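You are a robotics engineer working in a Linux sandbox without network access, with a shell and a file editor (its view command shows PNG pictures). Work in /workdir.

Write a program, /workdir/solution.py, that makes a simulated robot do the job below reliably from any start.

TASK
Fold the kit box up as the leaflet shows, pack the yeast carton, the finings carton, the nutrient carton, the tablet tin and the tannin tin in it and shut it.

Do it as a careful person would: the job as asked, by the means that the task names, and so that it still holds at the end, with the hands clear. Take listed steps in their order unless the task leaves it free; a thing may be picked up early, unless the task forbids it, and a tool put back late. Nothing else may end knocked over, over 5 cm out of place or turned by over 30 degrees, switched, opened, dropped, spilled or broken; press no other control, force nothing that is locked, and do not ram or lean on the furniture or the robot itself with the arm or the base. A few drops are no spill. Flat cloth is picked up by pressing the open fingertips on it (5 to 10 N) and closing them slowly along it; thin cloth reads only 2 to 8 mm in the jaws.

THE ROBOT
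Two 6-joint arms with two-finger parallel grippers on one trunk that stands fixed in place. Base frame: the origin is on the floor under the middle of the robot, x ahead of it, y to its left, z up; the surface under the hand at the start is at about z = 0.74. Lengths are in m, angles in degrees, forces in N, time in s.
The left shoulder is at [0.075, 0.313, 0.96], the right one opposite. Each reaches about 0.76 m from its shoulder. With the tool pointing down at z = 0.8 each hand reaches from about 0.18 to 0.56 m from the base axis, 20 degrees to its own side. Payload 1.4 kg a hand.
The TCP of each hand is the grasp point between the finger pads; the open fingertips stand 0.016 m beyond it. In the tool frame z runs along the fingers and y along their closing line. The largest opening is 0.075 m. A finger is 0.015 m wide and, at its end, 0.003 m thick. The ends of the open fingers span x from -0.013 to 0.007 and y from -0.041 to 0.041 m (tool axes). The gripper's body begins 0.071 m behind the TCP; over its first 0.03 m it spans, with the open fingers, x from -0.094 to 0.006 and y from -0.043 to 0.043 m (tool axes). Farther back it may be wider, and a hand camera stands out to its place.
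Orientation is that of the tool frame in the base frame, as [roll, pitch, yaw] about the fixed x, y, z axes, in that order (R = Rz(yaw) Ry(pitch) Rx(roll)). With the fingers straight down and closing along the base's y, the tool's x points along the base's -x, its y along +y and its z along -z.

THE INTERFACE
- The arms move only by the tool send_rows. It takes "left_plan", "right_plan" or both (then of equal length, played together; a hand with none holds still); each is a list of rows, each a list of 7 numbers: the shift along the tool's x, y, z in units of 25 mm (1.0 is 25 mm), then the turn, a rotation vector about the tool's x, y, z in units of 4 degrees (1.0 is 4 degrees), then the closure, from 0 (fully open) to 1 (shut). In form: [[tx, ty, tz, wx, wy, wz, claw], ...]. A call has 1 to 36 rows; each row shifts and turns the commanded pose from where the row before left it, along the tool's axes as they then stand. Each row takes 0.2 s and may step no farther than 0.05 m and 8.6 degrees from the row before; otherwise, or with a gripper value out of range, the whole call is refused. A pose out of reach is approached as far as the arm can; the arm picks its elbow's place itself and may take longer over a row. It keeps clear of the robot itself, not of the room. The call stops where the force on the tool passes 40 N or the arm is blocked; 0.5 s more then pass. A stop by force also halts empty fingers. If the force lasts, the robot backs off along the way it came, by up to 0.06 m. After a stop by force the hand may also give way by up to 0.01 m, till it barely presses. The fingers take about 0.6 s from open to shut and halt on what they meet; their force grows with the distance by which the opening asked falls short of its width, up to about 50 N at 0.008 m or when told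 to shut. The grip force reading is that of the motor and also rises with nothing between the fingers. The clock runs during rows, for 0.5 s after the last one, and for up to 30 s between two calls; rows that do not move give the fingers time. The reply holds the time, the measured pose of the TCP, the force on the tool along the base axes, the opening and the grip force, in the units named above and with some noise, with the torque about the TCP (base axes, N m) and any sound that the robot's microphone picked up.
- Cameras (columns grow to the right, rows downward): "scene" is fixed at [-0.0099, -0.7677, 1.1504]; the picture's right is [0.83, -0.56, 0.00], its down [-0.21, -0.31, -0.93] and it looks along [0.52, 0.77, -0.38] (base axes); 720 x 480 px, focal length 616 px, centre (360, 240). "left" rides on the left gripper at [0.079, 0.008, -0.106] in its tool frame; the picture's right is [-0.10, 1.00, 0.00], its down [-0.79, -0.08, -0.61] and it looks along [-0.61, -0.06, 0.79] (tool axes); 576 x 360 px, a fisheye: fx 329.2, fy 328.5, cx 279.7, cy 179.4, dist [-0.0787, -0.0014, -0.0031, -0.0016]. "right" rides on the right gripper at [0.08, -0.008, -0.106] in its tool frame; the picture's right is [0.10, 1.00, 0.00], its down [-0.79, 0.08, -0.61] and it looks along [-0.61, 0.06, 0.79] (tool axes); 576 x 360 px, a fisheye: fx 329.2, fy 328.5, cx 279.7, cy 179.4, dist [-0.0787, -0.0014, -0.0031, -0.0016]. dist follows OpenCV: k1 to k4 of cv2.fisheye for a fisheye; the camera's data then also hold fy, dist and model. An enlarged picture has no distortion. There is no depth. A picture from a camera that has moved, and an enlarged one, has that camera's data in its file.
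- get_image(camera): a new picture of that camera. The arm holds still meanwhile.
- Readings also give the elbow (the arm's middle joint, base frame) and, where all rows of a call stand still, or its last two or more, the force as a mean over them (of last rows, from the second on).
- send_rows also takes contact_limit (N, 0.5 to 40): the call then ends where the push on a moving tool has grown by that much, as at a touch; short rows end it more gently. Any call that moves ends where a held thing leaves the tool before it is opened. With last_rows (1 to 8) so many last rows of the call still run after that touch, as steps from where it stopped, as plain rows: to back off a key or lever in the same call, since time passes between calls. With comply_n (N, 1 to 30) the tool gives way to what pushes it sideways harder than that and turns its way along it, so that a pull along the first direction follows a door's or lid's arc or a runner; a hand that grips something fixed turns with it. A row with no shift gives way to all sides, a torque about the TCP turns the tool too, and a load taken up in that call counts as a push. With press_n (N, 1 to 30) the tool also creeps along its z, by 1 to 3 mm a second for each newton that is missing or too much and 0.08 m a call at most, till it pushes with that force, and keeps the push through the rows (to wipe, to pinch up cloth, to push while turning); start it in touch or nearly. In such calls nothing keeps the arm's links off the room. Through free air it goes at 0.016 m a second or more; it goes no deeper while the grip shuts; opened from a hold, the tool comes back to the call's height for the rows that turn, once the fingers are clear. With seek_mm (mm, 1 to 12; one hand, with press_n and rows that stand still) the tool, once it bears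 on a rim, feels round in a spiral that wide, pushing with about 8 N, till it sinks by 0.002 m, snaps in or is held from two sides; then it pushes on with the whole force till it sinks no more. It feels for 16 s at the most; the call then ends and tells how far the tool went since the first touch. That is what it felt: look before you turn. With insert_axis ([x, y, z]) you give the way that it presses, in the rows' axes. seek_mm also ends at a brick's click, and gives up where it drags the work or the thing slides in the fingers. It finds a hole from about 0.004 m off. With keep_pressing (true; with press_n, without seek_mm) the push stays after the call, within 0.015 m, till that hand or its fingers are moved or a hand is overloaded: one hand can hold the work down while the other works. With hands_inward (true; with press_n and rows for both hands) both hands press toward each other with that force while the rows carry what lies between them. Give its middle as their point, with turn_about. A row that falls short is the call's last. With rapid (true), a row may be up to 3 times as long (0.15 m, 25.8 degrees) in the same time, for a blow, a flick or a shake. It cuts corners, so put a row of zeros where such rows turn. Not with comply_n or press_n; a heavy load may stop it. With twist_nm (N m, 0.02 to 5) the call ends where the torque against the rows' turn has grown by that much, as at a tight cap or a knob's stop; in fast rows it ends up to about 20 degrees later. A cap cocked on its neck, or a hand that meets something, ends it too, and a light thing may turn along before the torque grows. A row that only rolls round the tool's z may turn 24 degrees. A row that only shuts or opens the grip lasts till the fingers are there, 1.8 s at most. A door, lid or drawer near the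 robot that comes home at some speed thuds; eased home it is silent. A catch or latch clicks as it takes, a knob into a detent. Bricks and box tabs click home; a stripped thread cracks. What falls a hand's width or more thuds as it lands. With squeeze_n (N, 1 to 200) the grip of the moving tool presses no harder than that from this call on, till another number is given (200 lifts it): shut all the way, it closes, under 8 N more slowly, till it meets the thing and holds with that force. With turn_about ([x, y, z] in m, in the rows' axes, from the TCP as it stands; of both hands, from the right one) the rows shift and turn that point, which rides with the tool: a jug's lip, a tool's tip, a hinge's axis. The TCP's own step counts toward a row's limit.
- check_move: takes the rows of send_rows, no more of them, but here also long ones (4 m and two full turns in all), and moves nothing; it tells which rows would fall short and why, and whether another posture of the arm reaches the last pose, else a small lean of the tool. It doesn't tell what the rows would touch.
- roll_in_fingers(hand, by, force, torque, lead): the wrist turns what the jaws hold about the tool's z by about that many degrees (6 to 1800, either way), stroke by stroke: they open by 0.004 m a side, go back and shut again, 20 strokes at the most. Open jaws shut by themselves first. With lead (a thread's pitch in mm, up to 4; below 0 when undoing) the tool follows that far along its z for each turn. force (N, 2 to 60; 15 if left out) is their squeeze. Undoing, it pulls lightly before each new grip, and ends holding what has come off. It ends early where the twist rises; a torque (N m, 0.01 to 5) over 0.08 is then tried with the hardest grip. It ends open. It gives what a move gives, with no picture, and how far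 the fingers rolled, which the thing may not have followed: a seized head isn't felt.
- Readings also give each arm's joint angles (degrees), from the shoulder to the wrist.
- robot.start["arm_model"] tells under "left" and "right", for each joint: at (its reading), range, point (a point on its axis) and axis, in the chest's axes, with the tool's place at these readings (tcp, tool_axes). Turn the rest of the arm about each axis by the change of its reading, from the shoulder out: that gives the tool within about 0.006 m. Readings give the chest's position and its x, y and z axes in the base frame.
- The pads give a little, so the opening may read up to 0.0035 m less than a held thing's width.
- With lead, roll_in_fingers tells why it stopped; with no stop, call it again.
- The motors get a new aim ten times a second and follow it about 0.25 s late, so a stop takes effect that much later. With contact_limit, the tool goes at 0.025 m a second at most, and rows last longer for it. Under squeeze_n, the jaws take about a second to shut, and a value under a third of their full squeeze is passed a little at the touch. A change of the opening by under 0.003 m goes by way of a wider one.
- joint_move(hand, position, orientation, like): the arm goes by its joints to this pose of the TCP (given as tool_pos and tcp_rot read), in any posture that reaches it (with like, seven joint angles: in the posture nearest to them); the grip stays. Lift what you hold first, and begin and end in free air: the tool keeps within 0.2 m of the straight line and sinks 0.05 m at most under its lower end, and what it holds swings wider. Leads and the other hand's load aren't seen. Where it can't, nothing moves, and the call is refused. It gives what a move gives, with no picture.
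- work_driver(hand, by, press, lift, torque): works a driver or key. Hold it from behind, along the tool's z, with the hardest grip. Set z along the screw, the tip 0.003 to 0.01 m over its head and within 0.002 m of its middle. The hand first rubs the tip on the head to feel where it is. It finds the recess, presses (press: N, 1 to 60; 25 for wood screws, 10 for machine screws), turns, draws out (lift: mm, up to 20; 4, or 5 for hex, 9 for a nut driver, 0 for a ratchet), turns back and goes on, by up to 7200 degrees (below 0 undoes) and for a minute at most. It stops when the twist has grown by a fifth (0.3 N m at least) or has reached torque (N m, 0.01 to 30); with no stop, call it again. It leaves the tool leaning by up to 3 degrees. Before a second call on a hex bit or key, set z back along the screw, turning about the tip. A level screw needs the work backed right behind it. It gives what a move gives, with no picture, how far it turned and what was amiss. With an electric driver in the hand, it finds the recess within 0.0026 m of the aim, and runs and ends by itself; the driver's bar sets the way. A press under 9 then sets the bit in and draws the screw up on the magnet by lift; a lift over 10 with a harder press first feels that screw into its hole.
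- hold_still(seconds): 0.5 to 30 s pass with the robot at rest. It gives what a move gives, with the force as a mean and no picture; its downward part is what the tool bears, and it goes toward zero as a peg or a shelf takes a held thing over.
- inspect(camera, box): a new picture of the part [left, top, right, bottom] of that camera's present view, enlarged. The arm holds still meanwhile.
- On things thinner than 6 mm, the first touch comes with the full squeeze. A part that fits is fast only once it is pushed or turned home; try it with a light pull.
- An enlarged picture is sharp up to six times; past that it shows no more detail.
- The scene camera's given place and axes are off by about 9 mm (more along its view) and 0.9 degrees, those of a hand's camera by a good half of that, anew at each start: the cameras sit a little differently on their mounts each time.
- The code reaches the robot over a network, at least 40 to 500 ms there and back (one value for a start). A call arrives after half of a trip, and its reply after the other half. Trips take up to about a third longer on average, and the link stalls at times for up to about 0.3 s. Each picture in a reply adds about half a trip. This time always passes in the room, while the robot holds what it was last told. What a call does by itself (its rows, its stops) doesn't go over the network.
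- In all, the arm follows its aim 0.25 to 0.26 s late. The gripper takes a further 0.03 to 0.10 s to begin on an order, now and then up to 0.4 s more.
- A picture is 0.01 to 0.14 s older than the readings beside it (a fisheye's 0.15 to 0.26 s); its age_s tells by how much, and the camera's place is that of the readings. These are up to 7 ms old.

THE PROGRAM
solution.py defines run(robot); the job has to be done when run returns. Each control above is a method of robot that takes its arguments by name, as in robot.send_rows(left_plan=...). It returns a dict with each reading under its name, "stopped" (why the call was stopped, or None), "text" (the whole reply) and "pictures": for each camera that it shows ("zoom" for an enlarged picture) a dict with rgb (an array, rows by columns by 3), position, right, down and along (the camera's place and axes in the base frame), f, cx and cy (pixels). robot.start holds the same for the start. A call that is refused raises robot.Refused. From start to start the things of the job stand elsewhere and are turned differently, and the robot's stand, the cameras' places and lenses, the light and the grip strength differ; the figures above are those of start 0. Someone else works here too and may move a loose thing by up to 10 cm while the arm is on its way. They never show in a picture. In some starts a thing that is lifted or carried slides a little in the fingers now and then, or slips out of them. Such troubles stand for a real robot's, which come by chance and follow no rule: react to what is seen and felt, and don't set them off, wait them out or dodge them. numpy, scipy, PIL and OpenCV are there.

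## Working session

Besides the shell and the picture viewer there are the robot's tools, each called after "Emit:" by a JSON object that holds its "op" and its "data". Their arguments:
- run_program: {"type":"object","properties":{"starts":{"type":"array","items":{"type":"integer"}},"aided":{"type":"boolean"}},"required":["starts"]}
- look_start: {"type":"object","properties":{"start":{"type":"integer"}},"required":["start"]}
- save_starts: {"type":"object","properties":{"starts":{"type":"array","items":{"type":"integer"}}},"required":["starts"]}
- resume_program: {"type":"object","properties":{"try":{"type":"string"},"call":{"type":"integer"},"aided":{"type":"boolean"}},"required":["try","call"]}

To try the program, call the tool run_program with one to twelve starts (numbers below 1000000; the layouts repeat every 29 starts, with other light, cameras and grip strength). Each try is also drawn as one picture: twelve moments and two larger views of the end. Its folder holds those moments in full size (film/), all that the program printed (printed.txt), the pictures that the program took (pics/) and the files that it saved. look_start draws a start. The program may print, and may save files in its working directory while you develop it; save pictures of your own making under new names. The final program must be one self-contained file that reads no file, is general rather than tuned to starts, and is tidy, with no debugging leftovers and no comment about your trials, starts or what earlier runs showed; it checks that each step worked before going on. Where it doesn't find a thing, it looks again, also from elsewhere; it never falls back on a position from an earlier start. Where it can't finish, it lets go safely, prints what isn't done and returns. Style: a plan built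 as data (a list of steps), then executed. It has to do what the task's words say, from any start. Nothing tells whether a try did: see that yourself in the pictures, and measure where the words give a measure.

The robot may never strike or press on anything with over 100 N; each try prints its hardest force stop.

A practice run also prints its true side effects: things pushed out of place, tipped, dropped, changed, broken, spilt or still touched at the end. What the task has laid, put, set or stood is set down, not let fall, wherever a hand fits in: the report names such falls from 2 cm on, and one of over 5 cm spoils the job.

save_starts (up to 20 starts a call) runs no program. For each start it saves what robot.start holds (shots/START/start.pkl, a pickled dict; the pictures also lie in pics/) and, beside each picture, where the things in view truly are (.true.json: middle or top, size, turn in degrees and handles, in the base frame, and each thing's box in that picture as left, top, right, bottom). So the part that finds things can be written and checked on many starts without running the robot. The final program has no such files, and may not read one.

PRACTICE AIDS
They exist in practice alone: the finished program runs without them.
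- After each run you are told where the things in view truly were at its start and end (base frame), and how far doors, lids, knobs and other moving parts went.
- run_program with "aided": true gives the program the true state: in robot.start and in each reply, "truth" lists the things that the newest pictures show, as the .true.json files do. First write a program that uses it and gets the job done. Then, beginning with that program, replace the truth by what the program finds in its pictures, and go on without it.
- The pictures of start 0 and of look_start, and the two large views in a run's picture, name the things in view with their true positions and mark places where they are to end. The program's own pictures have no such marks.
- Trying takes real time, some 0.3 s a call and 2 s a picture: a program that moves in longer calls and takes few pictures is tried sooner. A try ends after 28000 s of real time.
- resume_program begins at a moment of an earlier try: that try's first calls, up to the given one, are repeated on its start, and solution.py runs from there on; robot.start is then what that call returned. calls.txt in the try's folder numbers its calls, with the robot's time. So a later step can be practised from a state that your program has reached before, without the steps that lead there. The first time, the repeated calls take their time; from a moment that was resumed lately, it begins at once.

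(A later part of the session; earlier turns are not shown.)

```bash
cd /workdir/dev; cat kin.py model.py arms.py
```

```text
import itertools

import cv2
import numpy as np
from scipy.ndimage import gaussian_filter1d, minimum_filter1d
from scipy.optimize import least_squares
from scipy.spatial import cKDTree
from scipy.spatial.transform import Rotation


# ---------------------------------------------------------------- geometry
UP = np.array([0.0, 0.0, 1.0])


def unit(v):
    v = np.asarray(v, float)
    return v / np.linalg.norm(v)


def skew(v):
    return np.array([[0, -v[2], v[1]], [v[2], 0, -v[0]], [-v[1], v[0], 0]])


def rot(vec):
    """Rotation matrix of a rotation vector (radians)."""
    angle = float(np.sqrt(vec[0] ** 2 + vec[1] ** 2 + vec[2] ** 2))
    if angle < 1e-12:
        return np.eye(3)
    k = skew(np.asarray(vec) / angle)
    return np.eye(3) + np.sin(angle) * k + (1 - np.cos(angle)) * (k @ k)


def rotvec(matrix):
    return Rotation.from_matrix(matrix).as_rotvec()


def turn(axis, degrees):
    return rot(unit(axis) * np.radians(degrees))


def pose(rotation=np.eye(3), position=(0, 0, 0)):
    out = np.eye(4)
    out[:3, :3] = rotation
    out[:3, 3] = position
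    return out


def inv(frame):
    return pose(frame[:3, :3].T, -frame[:3, :3].T @ frame[:3, 3])


def apply(frame, points):
    return np.asarray(points, float) @ frame[:3, :3].T + frame[:3, 3]


def about(point, axis, degrees):
    """Motion that turns about a line."""
    rotation = turn(axis, degrees)
    return pose(rotation, np.asarray(point, float) - rotation @ np.asarray(point, float))


def blend(a, b, share):
    step = rotvec(a[:3, :3].T @ b[:3, :3])
    return pose(a[:3, :3] @ rot(step * share), a[:3, 3] + (b[:3, 3] - a[:3, 3]) * share)


def gap(a, b):
    """Distance (m) and angle (degrees) between two poses."""
    return np.linalg.norm(a[:3, 3] - b[:3, 3]), np.degrees(np.linalg.norm(rotvec(a[:3, :3].T @ b[:3, :3])))


SQUARE = np.radians([0, 0, 90, 0, 90, 0])       # upper arm upright, forearm and hand straight ahead


class Chain:
    """Kinematics of one arm, in the base frame; joint angles in radians."""

    def __init__(self, model, chest):
        used = [i for i, axis in enumerate(model['axis']) if np.any(axis)]
        self.used = used
        self.zero = np.radians(model['at'])[used]
        self.low, self.high = np.radians(model['range'])[used].T
        self.points = apply(chest, np.array(model['point'])[used])
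        self.axes = np.array([unit(model['axis'][i]) for i in used]) @ chest[:3, :3].T
        axes = Rotation.from_matrix(np.array(model['tool_axes']).T).as_matrix()
        self.tool = chest @ pose(axes, model['tcp'])
        self.square = self.frames(SQUARE)

    def frames(self, q):
        """The tool's pose, and each joint's point and axis."""
        rotation, shift = np.eye(3), np.zeros(3)
        points, axes = np.empty((6, 3)), np.empty((6, 3))
        for i in range(6):
            points[i] = rotation @ self.points[i] + shift
            axes[i] = rotation @ self.axes[i]
            rotation = rot(axes[i] * (q[i] - self.zero[i])) @ rotation
            shift = points[i] - rotation @ self.points[i]
        return pose(rotation, shift) @ self.tool, points, axes

    def forward(self, q):
        return self.frames(q)[0]

    def jacobian(self, q):
        tool, points, axes = self.frames(q)
        return tool, np.vstack([np.cross(axes, tool[:3, 3] - points).T, axes.T])

    def inverse(self, tools):
        """Elbow-up postures for many tool poses: joint angles, reach to spare (m), and the joints' places."""
        tool, points, axes = self.square
        wrist = tools[:, :3, :3] @ apply(inv(tool), [*points[4, :2], points[5, 2]]) + tools[:, :3, 3]
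        yaw = np.arctan2(*(wrist - points[0])[:, 1::-1].T)
        radial = np.stack([np.cos(yaw), np.sin(yaw), 0 * yaw], 1)
        turned = np.stack([radial, np.cross(UP, radial), UP + 0 * radial], 1) @ tools[:, :3, :3] @ tool[:3, :3].T
        pitch = np.arctan2(-turned[:, 2, 0], turned[:, 0, 0])
        link = wrist - (points[4, 0] - points[3, 0]) * (np.cos(pitch)[:, None] * radial - np.sin(pitch)[:, None] * UP)
        shoulder = points[0] + (points[1, 0] - points[0, 0]) * radial + (points[1, 2] - points[0, 2]) * UP
        upper, fore = np.linalg.norm(points[2] - points[1]), np.linalg.norm(points[3] - points[2])
        far = np.linalg.norm(link - shoulder, axis=1)
        bend = np.arccos(np.clip((far ** 2 - upper ** 2 - fore ** 2) / (2 * upper * fore), -1, 1))
        lean = (np.arctan2(((link - shoulder) * radial).sum(1), (link - shoulder)[:, 2])
                - np.arctan2(fore * np.sin(bend), upper + fore * np.cos(bend)))
        bend += np.arctan2(*(points[3] - points[2])[::-2])
        q = np.stack([yaw * axes[0, 2], lean, bend, pitch - lean - bend + np.pi / 2,
                      np.pi / 2 + np.arcsin(np.clip(turned[:, 1, 0], -1, 1)) * axes[4, 2],
                      np.arctan2(-turned[:, 1, 2], turned[:, 1, 1]) * axes[5, 0]], 1)
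        elbow = shoulder + upper * (np.sin(lean)[:, None] * radial + np.cos(lean)[:, None] * UP)
        return q, upper + fore - far, np.stack([shoulder, elbow, link, wrist], 1)

    def solve(self, target, seed, margin=0.0, rounds=30):
        """Joint angles nearest to the target, and how far they miss it (m)."""
        low, high = self.low + margin, self.high - margin
        q = np.clip(seed, low, high)
        weight = np.array([1, 1, 1, 0.15, 0.15, 0.15])
        best = (q, np.inf)
        for _ in range(rounds):
            tool, jac = self.jacobian(q)
            miss = weight * np.r_[target[:3, 3] - tool[:3, 3], rotvec(target[:3, :3] @ tool[:3, :3].T)]
            size = np.linalg.norm(miss)
            if size < best[1]:
                best = (q, size)
            if size < 2e-5:
                break
            jac = jac * weight[:, None]
            for _ in range(2):
                step = np.linalg.solve(jac.T @ jac + (1e-5 + 0.02 * size) * np.eye(6), jac.T @ miss)
                jac = jac * ~((q <= low) & (step < 0) | (q >= high) & (step > 0))
            if np.abs(step).max() < 1e-5:
                break
            q = np.clip(q + step * min(1.0, 0.4 / np.abs(step).max()), low, high)
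        return best


# ---------------------------------------------------------------- the box blank
# Box frame: origin under the middle of the floor panel, x across to a side wall,
# y from the front wall to the lid, z up.  Lengths in m, fold angles in degrees.
CARD = 0.003
SIDE_X, END_Y, EAR_Y, WALL = 0.1015, 0.0815, 0.0785, 0.049
TOP_Y, INNER_Y, INNER_END = -0.1305, -0.137, -0.1848
LID_Y, FLAP_Y, FLAP_END, WING_X = 0.1305, 0.2835, 0.3235, 0.097
SIDE_END, WING_END = 0.150, 0.137


def mirrored(half):
    return half + [(-x, y) for x, y in half[::-1]]


def make_panels():
    """name: (parent, a point of the crease, direction away from the crease, outline)."""
    panels = {
        'floor': (None, None, None, mirrored([(SIDE_X, END_Y), (SIDE_X, -END_Y)])),
        'front': ('floor', (0, -END_Y), (0, -1), mirrored([(0.103, -END_Y), (0.103, TOP_Y)])),
        'top': ('front', (0, TOP_Y), (0, -1), mirrored([(0.099, TOP_Y), (0.099, INNER_Y)])),
        'inner': ('top', (0, INNER_Y), (0, -1), mirrored([
            (0.099, INNER_Y), (0.096, INNER_END), (0.073, INNER_END), (0.071, -0.1875),
            (0.040, -0.1875), (0.038, INNER_END)])),
        'back': ('floor', (0, END_Y), (0, 1), mirrored([(SIDE_X, LID_Y), (SIDE_X, END_Y)])),
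        'lid': ('back', (0, LID_Y), (0, 1), mirrored([(WING_X, FLAP_Y), (WING_X, LID_Y)])),
        'flap': ('lid', (0, FLAP_Y), (0, 1), mirrored([(0.0795, FLAP_END), (0.0905, FLAP_Y)])),
    }
    for s, tag in ((1, '+'), (-1, '-')):
        def own(points):
            return [(s * x, y) for x, y in points][::s]
        panels['side' + tag] = ('floor', (s * SIDE_X, 0), (s, 0), own([
            (SIDE_X, EAR_Y), (SIDE_END, EAR_Y), (SIDE_END, -EAR_Y), (SIDE_X, -EAR_Y)]))
        panels['front ear' + tag] = ('side' + tag, (s * 0.126, -EAR_Y), (0, -1), own([
            (0.1045, -EAR_Y), (0.148, -EAR_Y), (0.148, -0.119), (0.138, -0.1385), (0.1045, -0.1385)]))
        panels['back ear' + tag] = ('side' + tag, (s * 0.126, EAR_Y), (0, 1), own([
            (0.1045, 0.134), (0.138, 0.134), (0.148, 0.115), (0.148, EAR_Y), (0.1045, EAR_Y)]))
        panels['wing' + tag] = ('lid', (s * WING_X, 0.2), (s, 0), own([
            (WING_X, 0.2765), (WING_END, 0.2612), (WING_END, 0.183), (0.1275, 0.165),
            (0.1165, 0.1485), (0.104, 0.1375), (WING_X, 0.1365)]))
    return panels


PANELS = make_panels()
HINGES = [name for name in PANELS if name != 'floor']


def crease(name):
    """A point and the axis of a panel's crease, on the flat blank."""
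    _, point, outward, _ = PANELS[name]
    return np.array([*point, CARD / 2]), np.cross([*outward, 0.0], UP)


def panel_frames(angles):
    """Where each panel of the flat blank has gone, in the box frame."""
    frames = {'floor': np.eye(4)}
    for name in HINGES:
        frames[name] = frames[PANELS[name][0]] @ about(*crease(name), angles[name])
    return frames


class Box:
    """What is known of the box: its place on the table and its fold angles."""

    def __init__(self, x, y, yaw, table):
        self.place = np.array([x, y, yaw], float)
        self.table = table
        self.angles = dict.fromkeys(HINGES, 0.0)

    def frame(self, place=None):
        x, y, yaw = self.place if place is None else place
        return pose(rot([0, 0, yaw]), [x, y, self.table])

    def set_frame(self, frame):
        self.place = np.array([frame[0, 3], frame[1, 3], np.arctan2(frame[1, 0], frame[0, 0])])

    def panel(self, name, **angles):
        return self.frame() @ panel_frames({**self.angles, **angles})[name]


# ---------------------------------------------------------------- arms
TIP = 0.016            # the fingertips' ends lie this far beyond the TCP
FULL_OPENING = 0.075
LINK_MASS = (0.0, 1.2, 0.9, 0.45, 0.4, 0.8)


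def read_pose(reply, side):
    rotation = Rotation.from_euler('xyz', reply[side + '_tcp_rot'], degrees=True).as_matrix()
    return pose(rotation, reply[side + '_tool_pos'])


def read_camera(picture):
    axes = np.array([picture['right'], picture['down'], picture['along']], float).T
    return pose(Rotation.from_matrix(axes).as_matrix(), picture['position'])


def hand(tip, along, camera_side):
    """Tool pose with the fingertips' middle at tip, fingers pointing along, camera toward camera_side."""
    z = unit(along)
    x = unit(np.asarray(camera_side, float) - z * np.dot(camera_side, z))
    return pose(np.array([x, np.cross(z, x), z]).T, np.asarray(tip, float) - TIP * z)


class Way:
    """One row's goal: true tool pose, opening, and the force (base axes) to bear with at a point of the tool."""

    def __init__(self, tool, opening, force=(0, 0, 0), at=(0, 0, TIP)):
        self.tool, self.opening, self.force, self.at = tool, opening, np.array(force, float), np.array(at, float)


class Arm:
    """One arm with its errors: motor readings, joint friction and the camera's seat."""

    def __init__(self, side, start):
        self.side = side
        self.chain = Chain(start['arm_model'][side], pose(np.array(start['chest axes']).T, start['chest position']))
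        self.read = self.chain.zero.copy()
        self.aim = self.read.copy()
        self.lean = np.zeros(6)          # the way each joint last moved
        self.friction = np.radians([[0.4, 1.25, 0.75, 1.1, 1.0, 0.75], [0.45, 1.3, 1.4, 1.0, 0.85, 0.85]])
        self.softness = 1 / np.array([80.0, 80.0, 80.0, 10.0, 10.0, 10.0])
        self.bearing = np.zeros(6)       # how far the aim lies beyond the goal, to bear on something
        self.errors = np.zeros(24)       # joint offsets, sag, play, camera shift, camera turn
        self.seat = inv(read_pose(start, side)) @ read_camera(start['pictures'][side])
        self.mask = None
        self.take(start)
        self.goal = self.read.copy()
        self.asked = self.opening

    def take(self, reply):
        if self.side + '_tool_pos' not in reply:
            return
        seed = np.radians(reply[self.side + '_joint angles'])[self.chain.used]
        self.read = self.chain.solve(read_pose(reply, self.side), seed, -0.1)[0]
        self.opening = reply[self.side + '_opening']
        self.force = np.array(reply.get(self.side + '_mean force', reply[self.side + '_ft_force']))

    def gravity(self, q):
        tool, points, axes = self.chain.frames(q)
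        centres = [points[1], (points[1] + points[2]) / 2, (points[2] + points[3]) / 2, points[4], points[5],
                   apply(tool, [-0.04, 0, -0.09])]
        levers = np.array(centres)[None] - points[:, None]
        moments = np.cross(levers, [0, 0, -9.81]) * (np.triu(np.ones((6, 6))) * LINK_MASS)[..., None]
        return np.einsum('jk,jk->j', axes, moments.sum(1))

    def state(self):
        return self.read.copy(), self.gravity(self.read) - (0, 6.5, 4.8, 0, 0, 0), self.lean.copy()

    @staticmethod
    def correction(state, errors):
        _, load, lean = state
        return errors[:6] + errors[6:12] * load + errors[12:18] * lean

    def mount(self, errors=None):
        errors = self.errors if errors is None else errors
        return pose(self.seat[:3, :3] @ rot(errors[21:24]), self.seat[:3, 3] + errors[18:21])

    def joints(self, state=None, errors=None):
        state = self.state() if state is None else state
        return state[0] + self.correction(state, self.errors if errors is None else errors)

    def tool(self, state=None, errors=None):
        return self.chain.forward(self.joints(state, errors))

    def camera(self, state=None, errors=None):
        return self.tool(state, errors) @ self.mount(errors)

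    def goal_joints(self):
        return self.joints((self.goal, *self.state()[1:]))

    def solve(self, tool, seed=None, margin=0.03):
        """True joint angles for a true tool pose, and how far they miss it."""
        offset = self.errors[:6]
        chain = self.chain
        low, high = chain.low, chain.high
        chain.low, chain.high = low + offset, high + offset
        out = chain.solve(tool, self.joints() if seed is None else seed, margin)
        chain.low, chain.high = low, high
        return out

    def drag(self):
        return np.where(self.lean > 0, self.friction[0], self.friction[1]) * self.lean

    def aims(self, ways):
        """Motor aims that take the true tool along the ways, friction and contact force allowed for."""
        q, out = self.goal_joints(), []
        for way in ways:
            q, _ = self.solve(way.tool, q)
            load = self.gravity(q) - (0, 6.5, 4.8, 0, 0, 0)
            step = q - self.correction((q, load, self.lean), self.errors) - self.goal
            self.lean = np.clip(self.lean + step / np.radians(0.12), -1, 1)
            self.goal = q - self.correction((q, load, self.lean), self.errors)
            tool, jac = self.chain.jacobian(q)
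            torque = jac.T @ np.r_[way.force, np.cross(tool[:3, :3] @ way.at, way.force)]
            self.bearing = self.softness * torque
            out.append((self.goal + self.drag() + self.bearing, way.opening))
        return out

    def row(self, aim, opening):
        step = inv(self.chain.forward(self.aim)) @ self.chain.forward(aim)
        self.aim, self.asked = aim, opening
        closure = float(np.clip(1 - opening / FULL_OPENING, 0, 1))
        return [*map(float, step[:3, 3] / 0.025), *map(float, np.degrees(rotvec(step[:3, :3])) / 4), closure]

    def learn_friction(self, moved):
        """After a move in free air: how far each joint that moved stayed behind its aim."""
        for j in np.flatnonzero((np.abs(moved) > np.radians(0.3)) & (moved * self.lean > 0) & (np.abs(self.lean) > 0.99)):
            lag = np.clip((self.aim[j] - self.read[j]) * self.lean[j], 0, np.radians(2.6))
            self.friction[int(self.lean[j] < 0), j] += 0.7 * (lag - self.friction[int(self.lean[j] < 0), j])


def between(a, b, step=0.02, angle=5.0):
    """Ways from a (left out) to b."""
    distance, turned = gap(a.tool, b.tool)
    count = max(1, int(np.ceil(max(distance / step, turned / angle, abs(a.opening - b.opening) / 0.02))))
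    shift = pose(position=(0, 0, TIP))
    return [Way(blend(a.tool @ shift, b.tool @ shift, s) @ inv(shift), a.opening + (b.opening - a.opening) * s,
                a.force + (b.force - a.force) * s, a.at + (b.at - a.at) * s)
            for s in np.arange(1, count + 1) / count]


class Mover:
    """Sends rows to the robot and keeps the arms' state."""

    def __init__(self, robot):
        self.robot = robot
        self.arms = {side: Arm(side, robot.start) for side in ('left', 'right')}

    def send(self, aims, **options):
        """aims: {arm: [(motor aim, opening)]}.  Returns why the robot stopped, or None."""
        count = max(len(v) for v in aims.values())
        aims = {arm: v + v[-1:] * (count - len(v)) for arm, v in aims.items()}
        steps, last = [], {arm: (arm.aim, arm.asked) for arm in aims}
        for k in range(count):
            parts = 1
            for arm in aims:
                distance, turned = gap(arm.chain.forward(last[arm][0]), arm.chain.forward(aims[arm][k][0]))
                parts = max(parts, int(np.ceil(max(distance / 0.044, turned / 7.8))))
            for share in np.arange(1, parts + 1) / parts:
                steps.append({arm: (last[arm][0] + (aims[arm][k][0] - last[arm][0]) * share, aims[arm][k][1])
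                              for arm in aims})
            last = {arm: aims[arm][k] for arm in aims}
        for first in range(0, len(steps), 36):
            plans = {arm.side + '_plan': [arm.row(*step[arm]) for step in steps[first:first + 36]] for arm in aims}
            reply = self.robot.send_rows(**plans, **options)
            for arm in self.arms.values():
                arm.take(reply)
            trouble = reply['stopped'] or ('out of reach' if 'out of reach' in reply['text'] else None)
            if trouble:
                for arm in aims:
                    self.reseat(arm, reply)
                return trouble
        return None

    def reseat(self, arm, reply):
        """After a move was cut short, make the arm's present pose its aim again."""
        side = arm.side
        arm.aim, arm.goal, arm.lean, arm.bearing = arm.read.copy(), arm.read.copy(), np.zeros(6), np.zeros(6)
        if 'commanded pose is now the measured one' in (reply['stopped'] or ''):
            return
        try:
            arm.take(self.robot.joint_move(hand=side, position=reply[side + '_tool_pos'],
                                           orientation=reply[side + '_tcp_rot'], like=reply[side + '_joint angles']))
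        except self.robot.Refused as refusal:
            print('refused', refusal)

    def follow(self, arm, ways, rest=1, free=False, **options):
        before, aims = arm.read.copy(), arm.aims(ways)
        stopped = self.send({arm: aims + aims[-1:] * rest}, **options)
        if free and not stopped:
            arm.learn_friction(arm.read - before)
        return stopped

    def here(self, arm):
        return Way(arm.chain.forward(arm.goal_joints()), arm.asked)

    def line(self, arm, way, step=0.02, angle=5.0, **options):
        return self.follow(arm, between(self.here(arm), way, step, angle), **options)

    def swing(self, arm, q, opening):
        """Free move by the joints to true joint angles q."""
        start = arm.goal_joints()
        distance, turned = gap(arm.chain.forward(start), arm.chain.forward(q))
        count = int(max(np.abs(q - start).max() / np.radians(6), distance / 0.03, turned / 7)) + 1
        shares = np.r_[np.arange(1, count) / count, 1 - 0.35 / count, 1.0]
        return self.follow(arm, [Way(arm.chain.forward(start + (q - start) * s), opening) for s in shares], free=True)

    def trim(self, arm, within=0.001, rounds=2):
        """Nudge the joints that rest off their goal, till the fingertips are where they were sent."""
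        for _ in range(rounds):
            miss, before = arm.goal - arm.read, arm.read.copy()
            _, jac = arm.chain.jacobian(arm.read)
            if np.linalg.norm(jac[:3] @ miss) < within and np.abs(miss).max() < np.radians(0.7):
                return
            off = np.abs(miss) * np.maximum(np.linalg.norm(jac[:3], axis=0), 0.08) > within / 2
            onward = off & (miss * arm.lean > 0) & (np.abs(arm.lean) > 0.99)
            arm.lean = np.where(off, np.sign(miss), arm.lean)
            aim = np.where(onward, arm.aim + miss, np.where(off, arm.goal + 0.9 * arm.drag(), arm.aim))
            self.send({arm: [(aim, arm.asked)] * 2})
            arm.learn_friction((arm.read - before) * off * 3)
```

```bash
cd /workdir/dev; cat room.py dbg.py exp22.py build.sh ck.sh tr.sh mock.py; cut -c1-300 state.py
```

```text
# ---------------------------------------------------------------- room to move
def make_hand():
    """Points on the hand (tool frame), and the way each goes as the jaws open."""
    finger = []
    for z, back, thick in ((0.016, -0.007, 0.003), (0.0, -0.018, 0.008), (-0.015, -0.028, 0.012), (-0.03, -0.04, 0.016),
                           (-0.045, -0.06, 0.02), (-0.052, -0.094, 0.02), (-0.065, -0.094, 0.023)):
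        finger += [(x, y, z) for x in np.linspace(back, 0.007, 2 + int(-back / 0.03)) for y in (0.0, thick)]
    finger = np.array(finger)
    body = list(itertools.product(np.linspace(-0.094, 0.006, 5), (-0.043, 0, 0.043), (-0.071, -0.101)))
    body += itertools.product((0.025, 0.05, 0.075, 0.098), (-0.02, 0.02), (-0.09, -0.125))
    body += [(-0.044 + 0.034 * np.cos(a), 0.034 * np.sin(a), z) for a in np.arange(6) * np.pi / 3 for z in (-0.13, -0.165)]
    return (np.vstack([finger, finger * [1, -1, 1], body]),
            np.outer([0.5] * len(finger) + [-0.5] * len(finger) + [0.0] * len(body), [0, 1, 0]))


HAND, HAND_OPENS = make_hand()
LINKS = np.array([[1 - s, s, 0, 0] for s in (0.5, 0.75)] + [[0, 1 - s, s, 0] for s in np.linspace(0, 1, 6)]
                 + [[0, 0, 0.5, 0.5], [0, 0, 0, 1]])
CELL = 0.005
GRID = np.stack(np.meshgrid(np.arange(0.0, 0.9, CELL), np.arange(-0.8, 0.7, CELL), indexing='ij'), -1)
GIRTH = np.r_[np.zeros(len(HAND)), np.full(len(LINKS), 0.038)]


def hand_points(tool, opening):
    return apply(tool, HAND + HAND_OPENS * opening)


def footprint(box):
    """Points round the parts of the box that lie low, in the base frame."""
    points = []
    for name, frame in panel_frames(box.angles).items():
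        outline = np.c_[PANELS[name][3], np.zeros(len(PANELS[name][3]))]
        for a, b in zip(outline, np.roll(outline, 1, 0)):
            points += list(apply(frame, np.linspace(a, b, 1 + int(np.linalg.norm(b - a) / 0.03), endpoint=False)))
    return apply(box.frame(), [point for point in points if point[2] < 0.06])


class Slab:
    """A block that the arms keep clear of."""

    def __init__(self, frame, low, high):
        self.frame, self.low, self.high = frame, np.array(low, float), np.array(high, float)

    def distance(self, points):
        local = apply(inv(self.frame), points)
        outside = np.maximum(self.low - local, local - self.high)
        return np.linalg.norm(np.maximum(outside, 0), axis=-1) + np.minimum(outside.max(-1), 0)


def panel_slabs(box, skip=()):
    """The panels that stand up from the table."""
    slabs = []
    for name, frame in panel_frames(box.angles).items():
        outline = np.array(PANELS[name][3])
        if name not in skip and apply(frame, np.c_[outline, np.zeros(len(outline))])[:, 2].max() > 0.008:
            slabs.append(Slab(box.frame() @ frame, [*outline.min(0), -0.002], [*outline.max(0), CARD + 0.002]))
    return slabs


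class Room:
    """What is in the arms' way."""

    def __init__(self):
        self.board = Slab(np.eye(4), [-0.3, -0.455, 0.825], [0.155, 0.455, 0.882])      # the robot's shoulder board
        self.things = {}
        self.free = np.zeros(GRID.shape[:2])      # distance from each point of the table to the nearest thing or edge

    def margin(self, points):
        cells = np.round((points[..., :2] - GRID[0, 0]) / CELL).astype(int)
        return self.free[np.clip(cells[..., 0], 0, len(GRID) - 1), np.clip(cells[..., 1], 0, GRID.shape[1] - 1)]

    @staticmethod
    def postures(arm, ways, motions=np.eye(4)[None]):
        """For each motion of each way: how far the joints keep from their ends (radians), and points on the arm."""
        tools = (motions[:, None] @ np.array([way.tool for way in ways])).reshape(-1, 4, 4)
        q, spare, joints = arm.chain.inverse(tools)
        q = q - arm.errors[:6]
        free = np.minimum(np.minimum(q - arm.chain.low, arm.chain.high - q).min(1) - 0.03, 8 * (spare - 0.008))
        local = np.tile(HAND + HAND_OPENS * np.array([way.opening for way in ways])[:, None, None], (len(motions), 1, 1))
        return free, np.concatenate([local @ tools[:, :3, :3].transpose(0, 2, 1) + tools[:, None, :3, 3], LINKS @ joints], 1)

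    @staticmethod
    def apart(points, others):
        """Ease of two arms beside each other."""
        tree = [cKDTree(others[:, part].reshape(-1, 3)) for part in (GIRTH == 0, GIRTH > 0)]
        least = min((tree[0].query(points)[0] - GIRTH).min(), (tree[1].query(points)[0] - GIRTH - GIRTH.max()).min())
        return 10 * (least - 0.025)

    def ease(self, arm, ways, motions=np.eye(4)[None]):
        """Above 0 where the arm can follow the ways, so moved, with room to spare; 0.1 is about 6 degrees or 1 cm."""
        free, points = self.postures(arm, ways, motions)
        points = points[free > -0.3]
        hands = points[:, GIRTH == 0]
        foot = np.linalg.norm(hands[..., :2] - arm.chain.points[0, :2], axis=-1) - 0.075
        rooms = [np.where(hands[..., 2] > self.board.high[2], foot, 1.0), self.board.distance(hands) - 0.012]
        rooms += [slab.distance(points) - GIRTH - 0.012 for slab in self.things.values()]
        free[free > -0.3] = np.minimum(free[free > -0.3], 10 * np.hstack(rooms).min(1))
        return free.reshape(len(motions), -1).min(1)


import numpy as np, pickle, time, base64, zlib, sys
np.set_printoptions(precision=1,suppress=True,linewidth=200)
SHORT={'left side':'side-','right side':'side+','left front ear':'front ear-','right front ear':'front ear+','left back ear':'back ear-','right back ear':'back ear+','front wall':'front','wall top':'top','inner wall':'inner','back wall':'back','lid':'lid','lid flap':'flap','left lid wing':'wing-','right lid wing':'wing+'}
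class Log:
    def __init__(self, robot):
        self.r=robot; self.start=robot.start; self.Refused=robot.Refused; self.items=[]; self.note={}; self.extra={}; self.mover=None; self.box=None; self.shown={}
        self.items.append(('start',{},self.strip(robot.start),{})); self.truth=robot.start.get('truth',[]); self.n=0; self.last=robot.start
    def strip(self,r):
        o={k:v for k,v in r.items() if k!='pictures'}
        o['pictures']={c:{k:v for k,v in p.items() if k!='rgb'} for c,p in r.get('pictures',{}).items()}
        return o
    def __getattr__(self,n):
        f=getattr(self.r,n)
        def g(**kw):
            r=f(**kw); self.n+=1
            note=dict(self.note)
            if self.mover: note['arms']={s:dict(aim=a.aim.copy(),goal=a.goal.copy(),lean=a.lean.copy(),errors=a.errors.copy(),state=a.state(),camera=a.camera(),tool=a.tool(),opening=a.opening) for s,a in self.mover.arms.items()}
            if self.box: note['box']=(self.box.place.copy(),self.box.table,dict(self.box.angles))
            self.items.append((n,kw,self.strip(r),note))
            if 'truth' in r: self.truth=list({t['name']:t for t in self.truth+r['truth']}.values())
            if n=='send_rows': self.last=r
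            self.trace(n,kw,r)
            if r.get('stopped') and 'left the tool' not in r['stopped']: print('  STOP',self.n,r['stopped'].split(';')[0].replace('(the readings are from after the stop)','').replace('stopped in ',''))
            return r
        return g
    def trace(self,n,kw,r):
        f=sys._getframe(2); names=[]
        while f and len(names)<2:
            if f.f_code.co_name not in ('send','follow','line','g','<lambda>','<listcomp>','swing'): names.append(f.f_code.co_name)
            f=f.f_back
        t=f"{self.n} {names[0][:9]}"
        if n not in ('send_rows',): t+=' '+n
        if self.mover and self.box and self.truth and 'gauge' in self.extra:
            b=self.truebox(); T=self.extra['gauge']@pose(rot([0,0,b[2]]),[b[0],b[1],self.box.table])
            for s,a in self.mover.arms.items():
                if s+'_plan' in kw:
                    a.take(r); tl=inv(T)@a.tool(); p=apply(tl,[0,0,TIP])*1000; g=apply(inv(T)@self.mover.here(a).tool,[0,0,TIP])*1000; F=a.force@T[:3,:3]
                    t+=f" {s[0].upper()}({p[0]:.0f},{p[1]:.0f},{p[2]:.0f}) m({p[0]-g[0]:.0f},{p[1]-g[1]:.0f},{p[2]-g[2]:.0f}) z({np.degrees(np.arcsin(tl[0,2])):.0f},{np.degrees(np.arcsin(tl[1,2])):.0f}) F({F[0]:.0f},{F[1]:.0f},{F[2]:.0f}) o{a.opening*1000:.1f} g{r[s+'_finger_force']:.0f}"
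        if self.truth:
            now=self.true(); old=self.shown
            for k in list(now)+[k for k in old if k not in now]:
                v=now.get(k,0); o=old.get(k,0)
                if (k=='box' and (o==0 or np.abs(np.array(v)-o).max()>1.1)) or (k!='box' and abs(v-o)>1.4):
                    t+=' '+k.replace('front ear','fe').replace('back ear','be')+'='+(f'{v:.0f}' if k!='box' else ','.join(f'{c:.0f}' for c in v)); old[k]=v
            self.shown=old
        for l in r.get('text','').split('\n'):
            if any(w in l for w in ('sound','hear','click','thud')): t+=' ['+l[:60]+']'
        if r.get('stopped'): t+=' STOP '+r['stopped'][11:50]
        open('trace.txt','a').write(t+'\n')
    def say(self,*a):
        t=' '.join(f'{x:.2f}' if isinstance(x,float) else np.array2string(x,precision=2) if isinstance(x,np.ndarray) else str(x) for x in a).replace("'",''); open('trace.txt','a').write('# '+t+'\n')
    def true(self):
        o={}
        for t in self.truth:
            if t['name']=='kit box': o['box']=(*[round(c*1000) for c in t['centre']],t['yaw'],t['tilt'])
            elif t['name'][8:] in SHORT and abs(t['now'])>0.25: o[SHORT[t['name'][8:]]]=round(t['now'],1)
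        return o
    def save(self):
        pickle.dump(self.items,open('log.pkl','wb'))
    def checkpoint(self,name,**extra):
        d=dict(arms={s:{k:v for k,v in a.__dict__.items() if k!='chain'} for s,a in self.mover.arms.items()},box=dict(self.box.__dict__),n=self.n,truth=self.truth,extra={**getattr(self,'extra',{}),**extra},start={k:v for k,v in self.items[0][2].items()})
        pickle.dump(d,open(f'ck_{name}.pkl','wb')); print('CHECKPOINT',name,'call',self.n)
    def restore(self):
        d=pickle.loads(zlib.decompress(base64.b64decode(STATE))); self.items[0]=('start',{},d['start'],{})
        self.start=d['start']; mv=Mover(self); self.mover=mv; self.n=d['n']
        for s,a in mv.arms.items(): a.__dict__.update(d['arms'][s])
        self.box=Box(0,0,0,0); self.box.__dict__.update(d['box']); self.extra=d['extra']; box=self.box
        self.truth=list({t['name']:t for t in d['start'].get('truth',[])+d.get('truth',[])+self.truth}.values())
        return mv,self.box
    def zoom(self,centre,half=0.09):
        p=self.items[0][2]['pictures']['scene']; c=apply(inv(read_camera(p)),centre); u,v=project(p,c); h=p['f']*half/c[2]
        return self.inspect(camera='scene',box=[int(max(0,u-1.5*h)),int(max(0,v-h)),int(min(720,u+1.5*h)),int(min(480,v+h))])
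    def usetruth(self):
        for t in self.truth:
            if t['name'][8:] in SHORT: self.box.angles[SHORT[t['name'][8:]]]=t['now']
    def rep(self,tag,side='right'):
        a=self.mover.arms[side]; t=apply(inv(self.box.frame())@a.tool(),[0,0,TIP]); g=apply(inv(self.box.frame())@self.mover.here(a).tool,[0,0,TIP])
        print(self.n,tag,'tip',t*1000,'miss',(t-g)*1000,'F',a.force@self.box.frame()[:3,:3],'o',round(a.opening*1000,1),self.last.get(side+'_finger_force'),str(self.true()).replace("'",''),[l for l in self.last.get('text','').split('\n') if 'sound' in l or 'hear' in l or 'click' in l] or '')
    def ang(self,name):
        return [t['now'] for t in self.truth if SHORT.get(t['name'][8:])==name][0] if any(SHORT.get(t['name'][8:])==name for t in self.truth) else 0.0
    def truebox(self):
        t=[t for t in self.truth if t['name']=='kit box'][0]; return np.array([*t['centre'][:2],np.radians(t['yaw'])])
    def sync(self):
        """box pose and angles from the truth, in the calibrated frame"""
        t=self.truebox(); T=pose(rot([0,0,t[2]]),[t[0],t[1],self.box.table])
        if 'gauge' not in self.extra: self.extra['gauge']=self.box.frame()@inv(T)
        T=self.extra['gauge']@T; self.box.place=np.array([T[0,3],T[1,3],np.arctan2(T[1,0],T[0,0])]); self.usetruth()
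        return self.box.frame()

class Aided(Job):
    def locate(self, arm=None):
        if arm is not None: self.robot.get_image(camera=arm.side)
        self.robot.sync()
    def true_room(self, edge=None):
        from scipy.ndimage import distance_transform_edt
        T={t['name']:t for t in self.robot.truth}; G=self.robot.extra['gauge']; P=np.dstack([GRID,np.full(GRID.shape[:2],.74)])
        free=GRID[...,0]>edge
        goods=[t for n,t in T.items() if 'carton' in n or ' tin' in n]; yaw=np.radians(goods[0]['yaw']); R=rot([0,0,yaw]); C=np.array([t['centre'] for t in goods])@R; c=(C.min(0)+C.max(0))/2@R.T
        self.room.things['tray']=Slab(G@pose(R,[c[0],c[1],.74]),[-.1,-.115,0],[.1,.115,.028])
        if 'kit box leaflet' in T:
            l=T['kit box leaflet']; F=G@pose(rot([0,0,np.radians(l['yaw']+90)]),[*l['centre'][:2],.74])
            self.room.things['foot']=Slab(F,[-.1,-.23,0],[.1,.23,.01]); self.room.things['leaflet']=Slab(F@pose(turn([0,1,0],35),[-.095,0,0]),[0,-.23,0],[.01,.23,.32])
        for s in self.room.things.values(): free&=s.distance(P)>0.001
        self.room.free=distance_transform_edt(free)*CELL
def run(robot):
    robot=Log(robot); mv,box=robot.restore(); job=Aided(robot,mv,box); job.true_room(.19); mock=robot.r.__class__.__name__=='Mock'
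    def do(f,*a):
        ok=f(*a); print(f.__name__,a,ok,robot.n); robot.say(robot.true())
        if mock and a: 
            for t in robot.truth:
                if SHORT.get(t['name'][8:])==a[0]: t['now']=25 if a[0]=='inner' else 75; box.angles[a[0]]=t['now']
        return ok or mock
    if all(do(job.fold_flap,name) for name in ('side+','side-')):
        robot.checkpoint('sides')
        if all(do(job.turn_ear,name) for name in ('front ear+','front ear-','back ear-','back ear+')):
            robot.checkpoint('ears')
            if do(job.fold_flap,'inner',18):
                robot.checkpoint('inner')
                do(job.roll_front)
                robot.checkpoint('front')
    robot.save()
#!/bin/bash
# usage: build.sh [extra files]  -> ../solution.py and lib.py
cd /workdir/dev
cat kin.py model.py vision.py arms.py room.py $(ls track.py goods.py survey.py steps.py 2>/dev/null) > lib.py
[ $# -gt 0 ] && cat lib.py "$@" > ../solution.py && python3 -m py_compile ../solution.py
exit 0
#!/bin/bash
# ck.sh runs/xxx name : embed that checkpoint as state.py
python3 -c "
import zlib,base64,pickle
b=open('/workdir/$1/ck_$2.pkl','rb').read(); print('resume at call',pickle.loads(b)['n'])
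open('/workdir/dev/state.py','w').write('STATE=%r\n'%base64.b64encode(zlib.compress(b)))"
#!/bin/bash
# tr.sh run from to : compact trace
d=$(ls -d /workdir/runs/$1* | head -1)
awk -v a=${2:-0} -v b=${3:-99999} '{ if ($1!="#") n=$1+0; if (n>=a && n<=b && ($0 ~ /STOP|=|\[/ || ($2!="travel" && $2!="trim" && $2!="locate"))) print }' $d/trace.txt | sed 's/ stroke//; s/-0\([,)]\)/0\1/g; s/,74[0-9],/,/' | cut -c1-${4:-150}
"""dry run of ../solution.py against a kinematic mock: mock.py runs/xxx call"""
import sys,pickle,os,runpy,copy,numpy as np
from scipy.spatial.transform import Rotation as R
items=pickle.load(open(f'/workdir/{sys.argv[1]}/log.pkl','rb'))
idx=int(sys.argv[2]) if len(sys.argv)>2 else len(items)-1
st={}
for it in items[:idx+1]: st.update({k:v for k,v in it[2].items() if k!='pictures'})
pics=copy.deepcopy(items[0][2]['pictures'])
for c,p in pics.items(): p['rgb']=np.full((480,720,3) if c=='scene' else (360,576,3),100,np.uint8)
class Mock:
    class Refused(Exception): pass
    start={**st,'pictures':pics}; n=0
    def send_rows(s,left_plan=None,right_plan=None,**kw):
        for side,plan in (('left',left_plan),('right',right_plan)):
            if not plan: continue
            assert len(plan)<=36
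            p=np.array(st[side+'_tool_pos'],float); r=R.from_euler('xyz',st[side+'_tcp_rot'],degrees=True)
            for row in plan:
                assert np.linalg.norm(row[:3])<=2 and np.linalg.norm(row[3:6])*4<=8.6,row
                p=p+r.apply(np.array(row[:3])*.025); r=r*R.from_rotvec(np.array(row[3:6])*4,degrees=True)
            st[side+'_tool_pos']=list(p); st[side+'_tcp_rot']=list(r.as_euler('xyz',degrees=True)); st[side+'_opening']=.075*(1-plan[-1][6])
        s.n+=1
        return {**st,'stopped':None,'text':'','pictures':{}}
    def get_image(s,camera): return {**st,'stopped':None,'text':'','pictures':{camera:pics[camera]}}
    def inspect(s,camera,box): return {**st,'stopped':None,'text':'','pictures':{'zoom':pics[camera]}}
    def hold_still(s,**k): return {**st,'stopped':None,'text':'','pictures':{}}
    joint_move=hold_still
os.makedirs('/tmp/mock',exist_ok=True); os.chdir('/tmp/mock'); os.system('rm -f trace.txt')
m=Mock(); runpy.run_path('/workdir/solution.py')['run'](m); print('mock calls',m.n)
STATE=b'eJzNWgdUFFfbpiNSomj47EEsQYV16SDqxWgcIwpWNDYcloHdZdnFLQKKig1UFgtsFBVjL0RjjGIBDRcrKmpEjSJBRRCBoKJBk2hQvztzZ3aXKsnvf843x8PO3PKW532f9947Y7zJN56OBsy1QOOoNiHlkQoNcyehwpT4TiEKpTRCY7WJnCJDNWo7qSoyKpYXLJDJKV6kSqIUkXI5GatRWwXLKYFMqlDKVQKlJlWjNmVGatTm0lA8JFXjb7BcM9wwRJOomaBx9Df0N1uuEbZVm4YqY6MoeopRmLdm
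```

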